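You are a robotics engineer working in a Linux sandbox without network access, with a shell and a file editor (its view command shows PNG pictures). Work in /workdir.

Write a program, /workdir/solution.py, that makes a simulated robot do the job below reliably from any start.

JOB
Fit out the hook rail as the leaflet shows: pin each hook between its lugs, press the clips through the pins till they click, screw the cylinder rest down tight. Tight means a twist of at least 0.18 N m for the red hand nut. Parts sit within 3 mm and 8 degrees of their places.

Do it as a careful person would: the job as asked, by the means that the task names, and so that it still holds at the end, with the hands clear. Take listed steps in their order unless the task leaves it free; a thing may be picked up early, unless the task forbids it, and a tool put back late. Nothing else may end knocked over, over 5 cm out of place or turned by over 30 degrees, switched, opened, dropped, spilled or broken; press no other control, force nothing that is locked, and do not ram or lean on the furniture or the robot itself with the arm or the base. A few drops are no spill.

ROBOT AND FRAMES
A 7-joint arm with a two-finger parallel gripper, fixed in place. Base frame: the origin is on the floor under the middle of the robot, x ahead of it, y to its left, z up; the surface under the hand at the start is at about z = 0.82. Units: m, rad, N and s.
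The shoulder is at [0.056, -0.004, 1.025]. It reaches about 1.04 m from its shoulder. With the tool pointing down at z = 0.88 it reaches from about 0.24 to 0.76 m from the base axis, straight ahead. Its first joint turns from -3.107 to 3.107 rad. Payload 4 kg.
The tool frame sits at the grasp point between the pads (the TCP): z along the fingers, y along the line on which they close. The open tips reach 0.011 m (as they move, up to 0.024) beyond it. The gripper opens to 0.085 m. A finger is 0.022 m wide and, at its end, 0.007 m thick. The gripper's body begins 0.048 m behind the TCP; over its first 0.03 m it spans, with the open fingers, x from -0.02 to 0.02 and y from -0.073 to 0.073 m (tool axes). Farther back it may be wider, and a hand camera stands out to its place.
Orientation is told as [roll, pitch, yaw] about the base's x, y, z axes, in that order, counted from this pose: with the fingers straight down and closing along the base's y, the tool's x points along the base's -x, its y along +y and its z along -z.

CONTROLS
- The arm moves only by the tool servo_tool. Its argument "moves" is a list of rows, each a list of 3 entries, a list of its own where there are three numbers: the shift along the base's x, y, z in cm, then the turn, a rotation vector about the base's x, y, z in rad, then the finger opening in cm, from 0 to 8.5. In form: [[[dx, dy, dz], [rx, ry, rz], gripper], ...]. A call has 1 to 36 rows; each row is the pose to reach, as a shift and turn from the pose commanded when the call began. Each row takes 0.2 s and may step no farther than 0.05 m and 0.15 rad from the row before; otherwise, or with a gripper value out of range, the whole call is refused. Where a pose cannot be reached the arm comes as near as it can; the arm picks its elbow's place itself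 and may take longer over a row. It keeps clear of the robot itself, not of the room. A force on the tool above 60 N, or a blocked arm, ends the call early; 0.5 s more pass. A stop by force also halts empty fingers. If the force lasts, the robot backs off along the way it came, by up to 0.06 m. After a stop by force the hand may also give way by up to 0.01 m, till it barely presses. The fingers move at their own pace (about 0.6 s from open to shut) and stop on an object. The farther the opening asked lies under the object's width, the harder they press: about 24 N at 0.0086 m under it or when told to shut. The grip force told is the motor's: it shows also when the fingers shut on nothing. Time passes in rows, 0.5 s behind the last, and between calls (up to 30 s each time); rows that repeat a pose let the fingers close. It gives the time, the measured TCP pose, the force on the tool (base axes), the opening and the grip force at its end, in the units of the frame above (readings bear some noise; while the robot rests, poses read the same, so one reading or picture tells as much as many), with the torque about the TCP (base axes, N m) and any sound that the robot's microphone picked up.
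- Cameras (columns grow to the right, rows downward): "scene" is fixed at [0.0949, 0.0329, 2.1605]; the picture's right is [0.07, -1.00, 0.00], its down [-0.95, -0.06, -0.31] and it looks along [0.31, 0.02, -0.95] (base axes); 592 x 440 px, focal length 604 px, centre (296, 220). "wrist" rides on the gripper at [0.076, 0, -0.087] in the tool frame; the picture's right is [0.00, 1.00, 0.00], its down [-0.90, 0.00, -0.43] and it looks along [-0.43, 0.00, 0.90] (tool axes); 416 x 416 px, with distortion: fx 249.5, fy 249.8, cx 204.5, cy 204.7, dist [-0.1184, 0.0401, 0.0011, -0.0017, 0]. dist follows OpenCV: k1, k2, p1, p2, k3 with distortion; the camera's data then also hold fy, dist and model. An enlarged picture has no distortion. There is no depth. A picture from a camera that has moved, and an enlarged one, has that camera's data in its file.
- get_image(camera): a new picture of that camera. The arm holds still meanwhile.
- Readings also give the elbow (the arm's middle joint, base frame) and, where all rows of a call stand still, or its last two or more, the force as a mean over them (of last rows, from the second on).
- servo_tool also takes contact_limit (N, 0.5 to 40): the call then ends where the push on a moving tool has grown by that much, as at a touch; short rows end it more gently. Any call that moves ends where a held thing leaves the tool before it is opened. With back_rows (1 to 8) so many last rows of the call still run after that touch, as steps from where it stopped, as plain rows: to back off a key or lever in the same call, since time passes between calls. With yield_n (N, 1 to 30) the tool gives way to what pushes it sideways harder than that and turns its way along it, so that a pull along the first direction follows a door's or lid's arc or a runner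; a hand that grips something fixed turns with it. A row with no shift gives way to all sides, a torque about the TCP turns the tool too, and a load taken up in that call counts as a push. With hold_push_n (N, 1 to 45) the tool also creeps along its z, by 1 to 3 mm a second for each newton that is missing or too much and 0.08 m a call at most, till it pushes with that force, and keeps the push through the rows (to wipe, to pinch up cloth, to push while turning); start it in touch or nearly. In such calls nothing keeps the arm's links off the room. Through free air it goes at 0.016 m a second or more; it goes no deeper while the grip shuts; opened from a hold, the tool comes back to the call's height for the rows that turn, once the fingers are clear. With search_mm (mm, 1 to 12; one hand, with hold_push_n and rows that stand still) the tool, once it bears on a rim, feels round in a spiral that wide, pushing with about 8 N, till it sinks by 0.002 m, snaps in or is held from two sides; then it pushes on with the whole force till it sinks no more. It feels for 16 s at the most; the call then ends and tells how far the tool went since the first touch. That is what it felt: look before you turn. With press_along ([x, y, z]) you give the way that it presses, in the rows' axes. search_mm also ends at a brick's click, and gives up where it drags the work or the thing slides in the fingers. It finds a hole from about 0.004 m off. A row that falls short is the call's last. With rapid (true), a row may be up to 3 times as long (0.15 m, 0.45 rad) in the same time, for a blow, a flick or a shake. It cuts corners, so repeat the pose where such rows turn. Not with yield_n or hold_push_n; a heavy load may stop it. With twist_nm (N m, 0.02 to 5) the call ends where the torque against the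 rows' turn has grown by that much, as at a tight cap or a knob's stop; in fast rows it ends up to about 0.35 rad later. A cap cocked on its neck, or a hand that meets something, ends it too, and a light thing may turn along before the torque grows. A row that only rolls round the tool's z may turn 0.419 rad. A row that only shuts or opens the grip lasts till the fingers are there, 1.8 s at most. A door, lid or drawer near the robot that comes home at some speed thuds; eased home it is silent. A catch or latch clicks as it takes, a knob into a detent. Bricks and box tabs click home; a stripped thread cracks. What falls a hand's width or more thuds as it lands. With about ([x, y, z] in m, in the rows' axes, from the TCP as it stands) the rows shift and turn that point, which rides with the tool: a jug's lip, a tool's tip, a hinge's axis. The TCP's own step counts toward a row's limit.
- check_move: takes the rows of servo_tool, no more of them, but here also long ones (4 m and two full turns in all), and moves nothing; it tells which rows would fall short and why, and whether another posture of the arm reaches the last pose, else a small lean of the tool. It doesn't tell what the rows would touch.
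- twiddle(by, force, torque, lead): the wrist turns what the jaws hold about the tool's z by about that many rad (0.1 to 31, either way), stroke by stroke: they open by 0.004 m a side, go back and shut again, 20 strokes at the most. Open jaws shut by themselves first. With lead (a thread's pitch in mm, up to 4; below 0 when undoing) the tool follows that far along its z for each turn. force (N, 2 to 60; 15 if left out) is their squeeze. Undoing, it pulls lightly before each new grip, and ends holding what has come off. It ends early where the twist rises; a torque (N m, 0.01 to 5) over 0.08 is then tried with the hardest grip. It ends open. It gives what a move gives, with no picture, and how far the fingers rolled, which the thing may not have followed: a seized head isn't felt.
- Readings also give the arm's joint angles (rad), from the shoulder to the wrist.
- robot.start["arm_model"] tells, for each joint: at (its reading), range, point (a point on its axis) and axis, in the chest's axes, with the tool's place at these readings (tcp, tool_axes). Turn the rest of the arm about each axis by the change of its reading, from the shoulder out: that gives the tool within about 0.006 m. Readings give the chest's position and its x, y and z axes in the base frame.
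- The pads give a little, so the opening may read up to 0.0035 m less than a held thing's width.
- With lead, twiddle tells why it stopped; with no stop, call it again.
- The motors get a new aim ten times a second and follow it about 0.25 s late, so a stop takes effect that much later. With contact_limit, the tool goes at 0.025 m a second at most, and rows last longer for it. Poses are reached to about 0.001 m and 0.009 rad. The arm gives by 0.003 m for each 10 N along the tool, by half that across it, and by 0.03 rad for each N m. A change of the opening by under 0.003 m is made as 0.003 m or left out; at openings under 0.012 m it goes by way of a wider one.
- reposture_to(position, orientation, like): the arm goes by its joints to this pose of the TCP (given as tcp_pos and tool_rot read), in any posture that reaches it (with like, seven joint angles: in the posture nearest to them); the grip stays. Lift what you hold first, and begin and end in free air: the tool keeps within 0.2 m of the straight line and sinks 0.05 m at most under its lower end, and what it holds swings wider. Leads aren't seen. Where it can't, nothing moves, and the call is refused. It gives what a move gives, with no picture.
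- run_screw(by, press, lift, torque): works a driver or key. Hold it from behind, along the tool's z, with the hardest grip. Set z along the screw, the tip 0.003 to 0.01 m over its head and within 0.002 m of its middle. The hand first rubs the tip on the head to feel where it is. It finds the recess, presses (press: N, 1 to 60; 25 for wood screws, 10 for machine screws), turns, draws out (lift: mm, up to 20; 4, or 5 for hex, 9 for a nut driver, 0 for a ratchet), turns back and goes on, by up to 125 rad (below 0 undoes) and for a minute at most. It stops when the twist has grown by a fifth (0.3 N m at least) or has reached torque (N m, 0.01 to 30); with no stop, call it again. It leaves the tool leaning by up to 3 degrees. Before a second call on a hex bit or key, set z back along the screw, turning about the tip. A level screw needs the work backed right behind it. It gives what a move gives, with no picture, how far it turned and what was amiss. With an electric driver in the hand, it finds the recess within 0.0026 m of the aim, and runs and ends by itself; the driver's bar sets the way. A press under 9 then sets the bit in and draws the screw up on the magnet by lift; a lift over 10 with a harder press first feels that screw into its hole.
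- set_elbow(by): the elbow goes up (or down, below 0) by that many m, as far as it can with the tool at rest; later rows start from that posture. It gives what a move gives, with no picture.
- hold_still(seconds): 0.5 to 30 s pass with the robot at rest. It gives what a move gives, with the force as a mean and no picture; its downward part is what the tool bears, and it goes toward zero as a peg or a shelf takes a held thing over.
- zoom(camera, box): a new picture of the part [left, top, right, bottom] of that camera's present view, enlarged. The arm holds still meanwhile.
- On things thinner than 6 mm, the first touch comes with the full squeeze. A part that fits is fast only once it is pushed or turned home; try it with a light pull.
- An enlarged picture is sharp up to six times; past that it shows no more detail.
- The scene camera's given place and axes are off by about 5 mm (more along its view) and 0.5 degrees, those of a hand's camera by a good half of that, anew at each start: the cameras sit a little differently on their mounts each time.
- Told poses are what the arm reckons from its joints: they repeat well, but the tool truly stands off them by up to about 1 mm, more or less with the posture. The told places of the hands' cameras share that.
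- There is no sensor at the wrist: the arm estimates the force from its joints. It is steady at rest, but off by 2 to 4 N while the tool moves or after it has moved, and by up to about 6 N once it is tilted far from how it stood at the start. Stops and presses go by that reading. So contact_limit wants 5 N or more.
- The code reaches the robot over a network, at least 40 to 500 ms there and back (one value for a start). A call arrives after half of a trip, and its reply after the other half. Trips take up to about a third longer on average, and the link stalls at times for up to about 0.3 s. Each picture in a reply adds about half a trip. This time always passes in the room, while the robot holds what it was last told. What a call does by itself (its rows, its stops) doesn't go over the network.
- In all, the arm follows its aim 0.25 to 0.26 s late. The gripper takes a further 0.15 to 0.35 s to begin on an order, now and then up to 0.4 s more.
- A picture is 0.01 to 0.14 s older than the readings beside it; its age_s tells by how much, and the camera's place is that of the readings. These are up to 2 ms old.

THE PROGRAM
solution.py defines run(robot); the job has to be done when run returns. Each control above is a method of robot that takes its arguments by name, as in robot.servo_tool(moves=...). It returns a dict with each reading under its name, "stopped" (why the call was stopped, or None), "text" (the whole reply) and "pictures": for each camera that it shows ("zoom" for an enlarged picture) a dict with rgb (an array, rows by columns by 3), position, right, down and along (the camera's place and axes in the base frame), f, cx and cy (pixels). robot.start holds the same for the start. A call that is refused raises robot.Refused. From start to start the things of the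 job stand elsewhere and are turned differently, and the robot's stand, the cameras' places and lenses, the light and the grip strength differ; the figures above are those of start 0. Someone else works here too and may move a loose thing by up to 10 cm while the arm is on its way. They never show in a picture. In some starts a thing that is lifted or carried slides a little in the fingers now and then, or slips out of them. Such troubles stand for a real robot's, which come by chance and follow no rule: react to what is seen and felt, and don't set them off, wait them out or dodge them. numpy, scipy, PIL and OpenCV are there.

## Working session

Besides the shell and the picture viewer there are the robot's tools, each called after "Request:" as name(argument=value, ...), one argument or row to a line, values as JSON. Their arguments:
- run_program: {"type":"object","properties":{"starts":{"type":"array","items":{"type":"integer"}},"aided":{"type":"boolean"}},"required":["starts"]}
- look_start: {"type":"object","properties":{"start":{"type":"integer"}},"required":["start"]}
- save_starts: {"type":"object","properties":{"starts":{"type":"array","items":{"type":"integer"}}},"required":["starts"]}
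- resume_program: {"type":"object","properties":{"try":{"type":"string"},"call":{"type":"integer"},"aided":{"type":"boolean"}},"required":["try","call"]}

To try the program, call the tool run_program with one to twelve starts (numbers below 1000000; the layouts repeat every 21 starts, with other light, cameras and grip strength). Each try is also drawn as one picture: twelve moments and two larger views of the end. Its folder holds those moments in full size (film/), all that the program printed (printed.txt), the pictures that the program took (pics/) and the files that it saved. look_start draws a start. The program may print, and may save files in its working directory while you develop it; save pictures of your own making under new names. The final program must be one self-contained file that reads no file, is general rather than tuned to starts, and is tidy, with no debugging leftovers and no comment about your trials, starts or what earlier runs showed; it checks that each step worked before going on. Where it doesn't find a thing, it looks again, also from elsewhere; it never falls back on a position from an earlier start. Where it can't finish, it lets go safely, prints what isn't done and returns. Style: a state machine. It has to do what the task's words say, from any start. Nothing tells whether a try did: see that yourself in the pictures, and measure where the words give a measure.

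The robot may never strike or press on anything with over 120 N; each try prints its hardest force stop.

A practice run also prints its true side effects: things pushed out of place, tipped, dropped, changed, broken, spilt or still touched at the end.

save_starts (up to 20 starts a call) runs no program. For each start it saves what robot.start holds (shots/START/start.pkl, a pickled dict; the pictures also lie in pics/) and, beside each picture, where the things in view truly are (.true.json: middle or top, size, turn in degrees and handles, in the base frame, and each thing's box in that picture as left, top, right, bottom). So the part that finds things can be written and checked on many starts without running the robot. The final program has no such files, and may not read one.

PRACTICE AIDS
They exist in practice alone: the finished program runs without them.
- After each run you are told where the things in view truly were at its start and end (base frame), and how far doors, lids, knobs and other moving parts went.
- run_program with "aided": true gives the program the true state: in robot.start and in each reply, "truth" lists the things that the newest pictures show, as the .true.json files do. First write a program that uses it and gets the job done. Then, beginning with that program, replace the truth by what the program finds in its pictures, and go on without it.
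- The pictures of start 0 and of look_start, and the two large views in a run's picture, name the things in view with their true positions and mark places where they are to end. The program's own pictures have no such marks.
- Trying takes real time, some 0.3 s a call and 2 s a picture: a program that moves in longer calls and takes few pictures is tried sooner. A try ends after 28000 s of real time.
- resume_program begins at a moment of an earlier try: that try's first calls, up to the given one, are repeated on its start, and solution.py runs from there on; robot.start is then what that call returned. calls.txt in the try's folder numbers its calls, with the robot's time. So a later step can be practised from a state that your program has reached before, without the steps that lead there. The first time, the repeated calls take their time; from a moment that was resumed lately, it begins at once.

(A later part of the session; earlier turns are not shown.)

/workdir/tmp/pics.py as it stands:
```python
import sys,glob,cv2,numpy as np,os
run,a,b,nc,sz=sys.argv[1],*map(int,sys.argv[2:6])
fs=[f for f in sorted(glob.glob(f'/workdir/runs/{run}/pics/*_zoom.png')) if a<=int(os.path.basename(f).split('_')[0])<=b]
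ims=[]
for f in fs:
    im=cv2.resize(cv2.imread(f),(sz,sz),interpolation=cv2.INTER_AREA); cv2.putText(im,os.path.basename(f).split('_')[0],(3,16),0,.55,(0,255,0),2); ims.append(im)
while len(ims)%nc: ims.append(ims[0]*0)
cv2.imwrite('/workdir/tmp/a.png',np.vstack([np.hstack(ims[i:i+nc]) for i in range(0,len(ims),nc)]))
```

```bash
cd /workdir; ls runs/072_start66/film runs/072_start66 | head -30; python3 tmp/pics.py 072_start66 120 235 8 200
```

```text
runs/072_start66:
calls.txt
film
film.png
pics
printed.txt
solution.py

runs/072_start66/film:
00_0s.png
01_45s.png
02_79s.png
03_116s.png
04_167s.png
05_213s.png
06_301s.png
07_376s.png
08_522s.png
09_719s.png
10_838s.png
11_1003s.png
```

View /workdir/tmp/a.png

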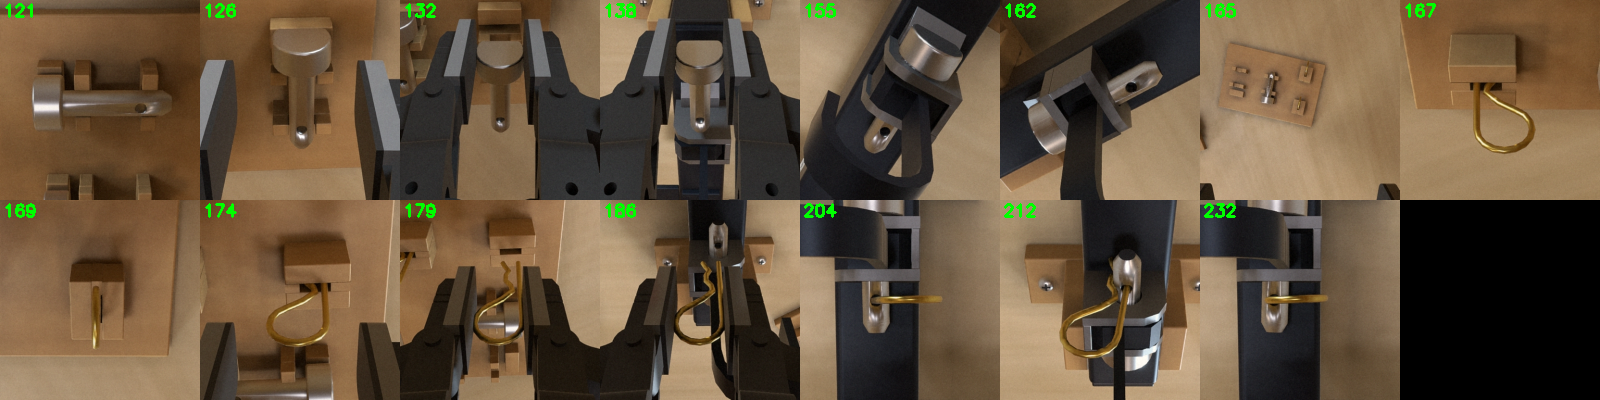

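```bash
cd /workdir; md5sum solution.py runs/073_start72/solution.py runs/072_start226/solution.py; grep -n -E "open\(|pickle|truth|dev only|imread|imwrite" solution.py; cat runs/073_start72/printed.txt | head -12; python3 tmp/pics.py 073_start72 215 640 14 112
```

```text
a01e0b1ed83334545c08e9a4b1157bdc  solution.py
a01e0b1ed83334545c08e9a4b1157bdc  runs/073_start72/solution.py
a01e0b1ed83334545c08e9a4b1157bdc  runs/072_start226/solution.py
Trouble: the right pin is no longer where it was.
Trouble: there is no way to take the right pin.
Trouble: there is no way to take the right pin.
Trouble: there is no way to take the right pin.
Trouble: the right pin was not found.
Trouble: there is no way to take the right pin.
Trouble: the hand nut is no longer where it was.
The hook rail is fitted out.
```

View /workdir/tmp/a.png

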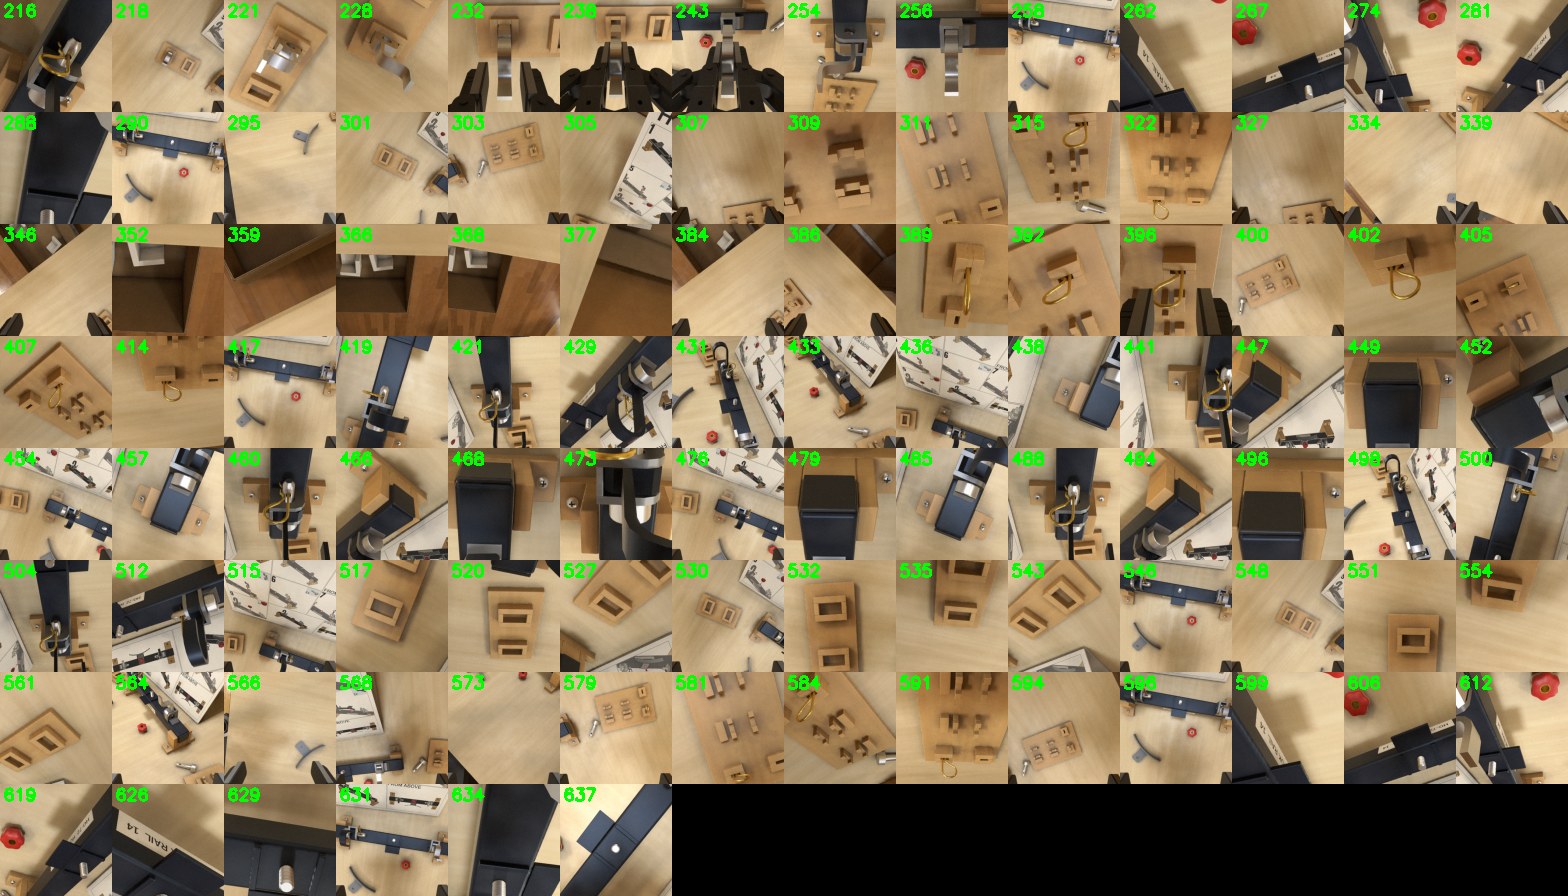

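View /workdir/runs/073_start72/film.png

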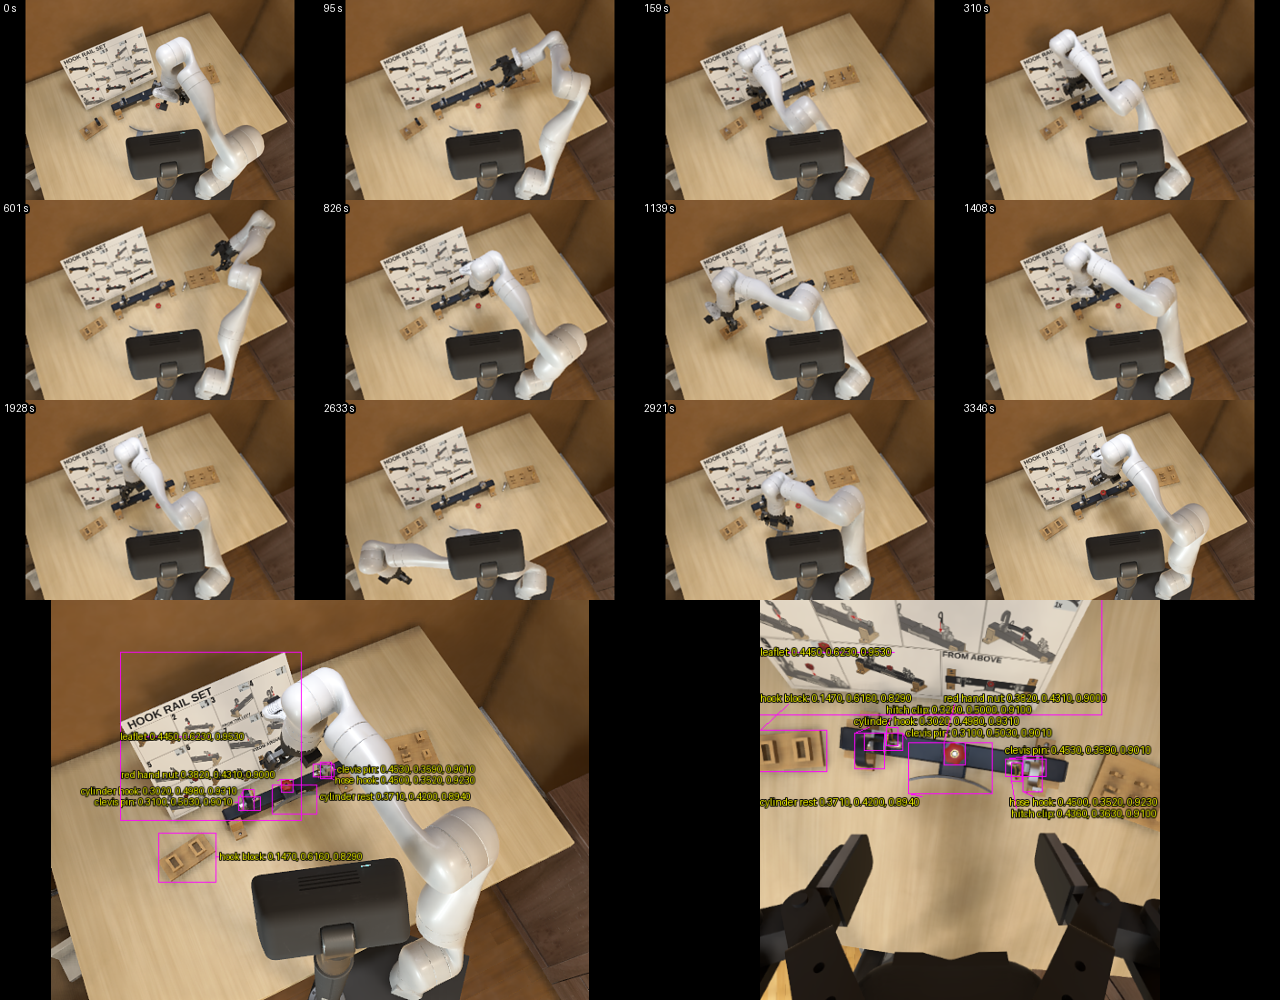

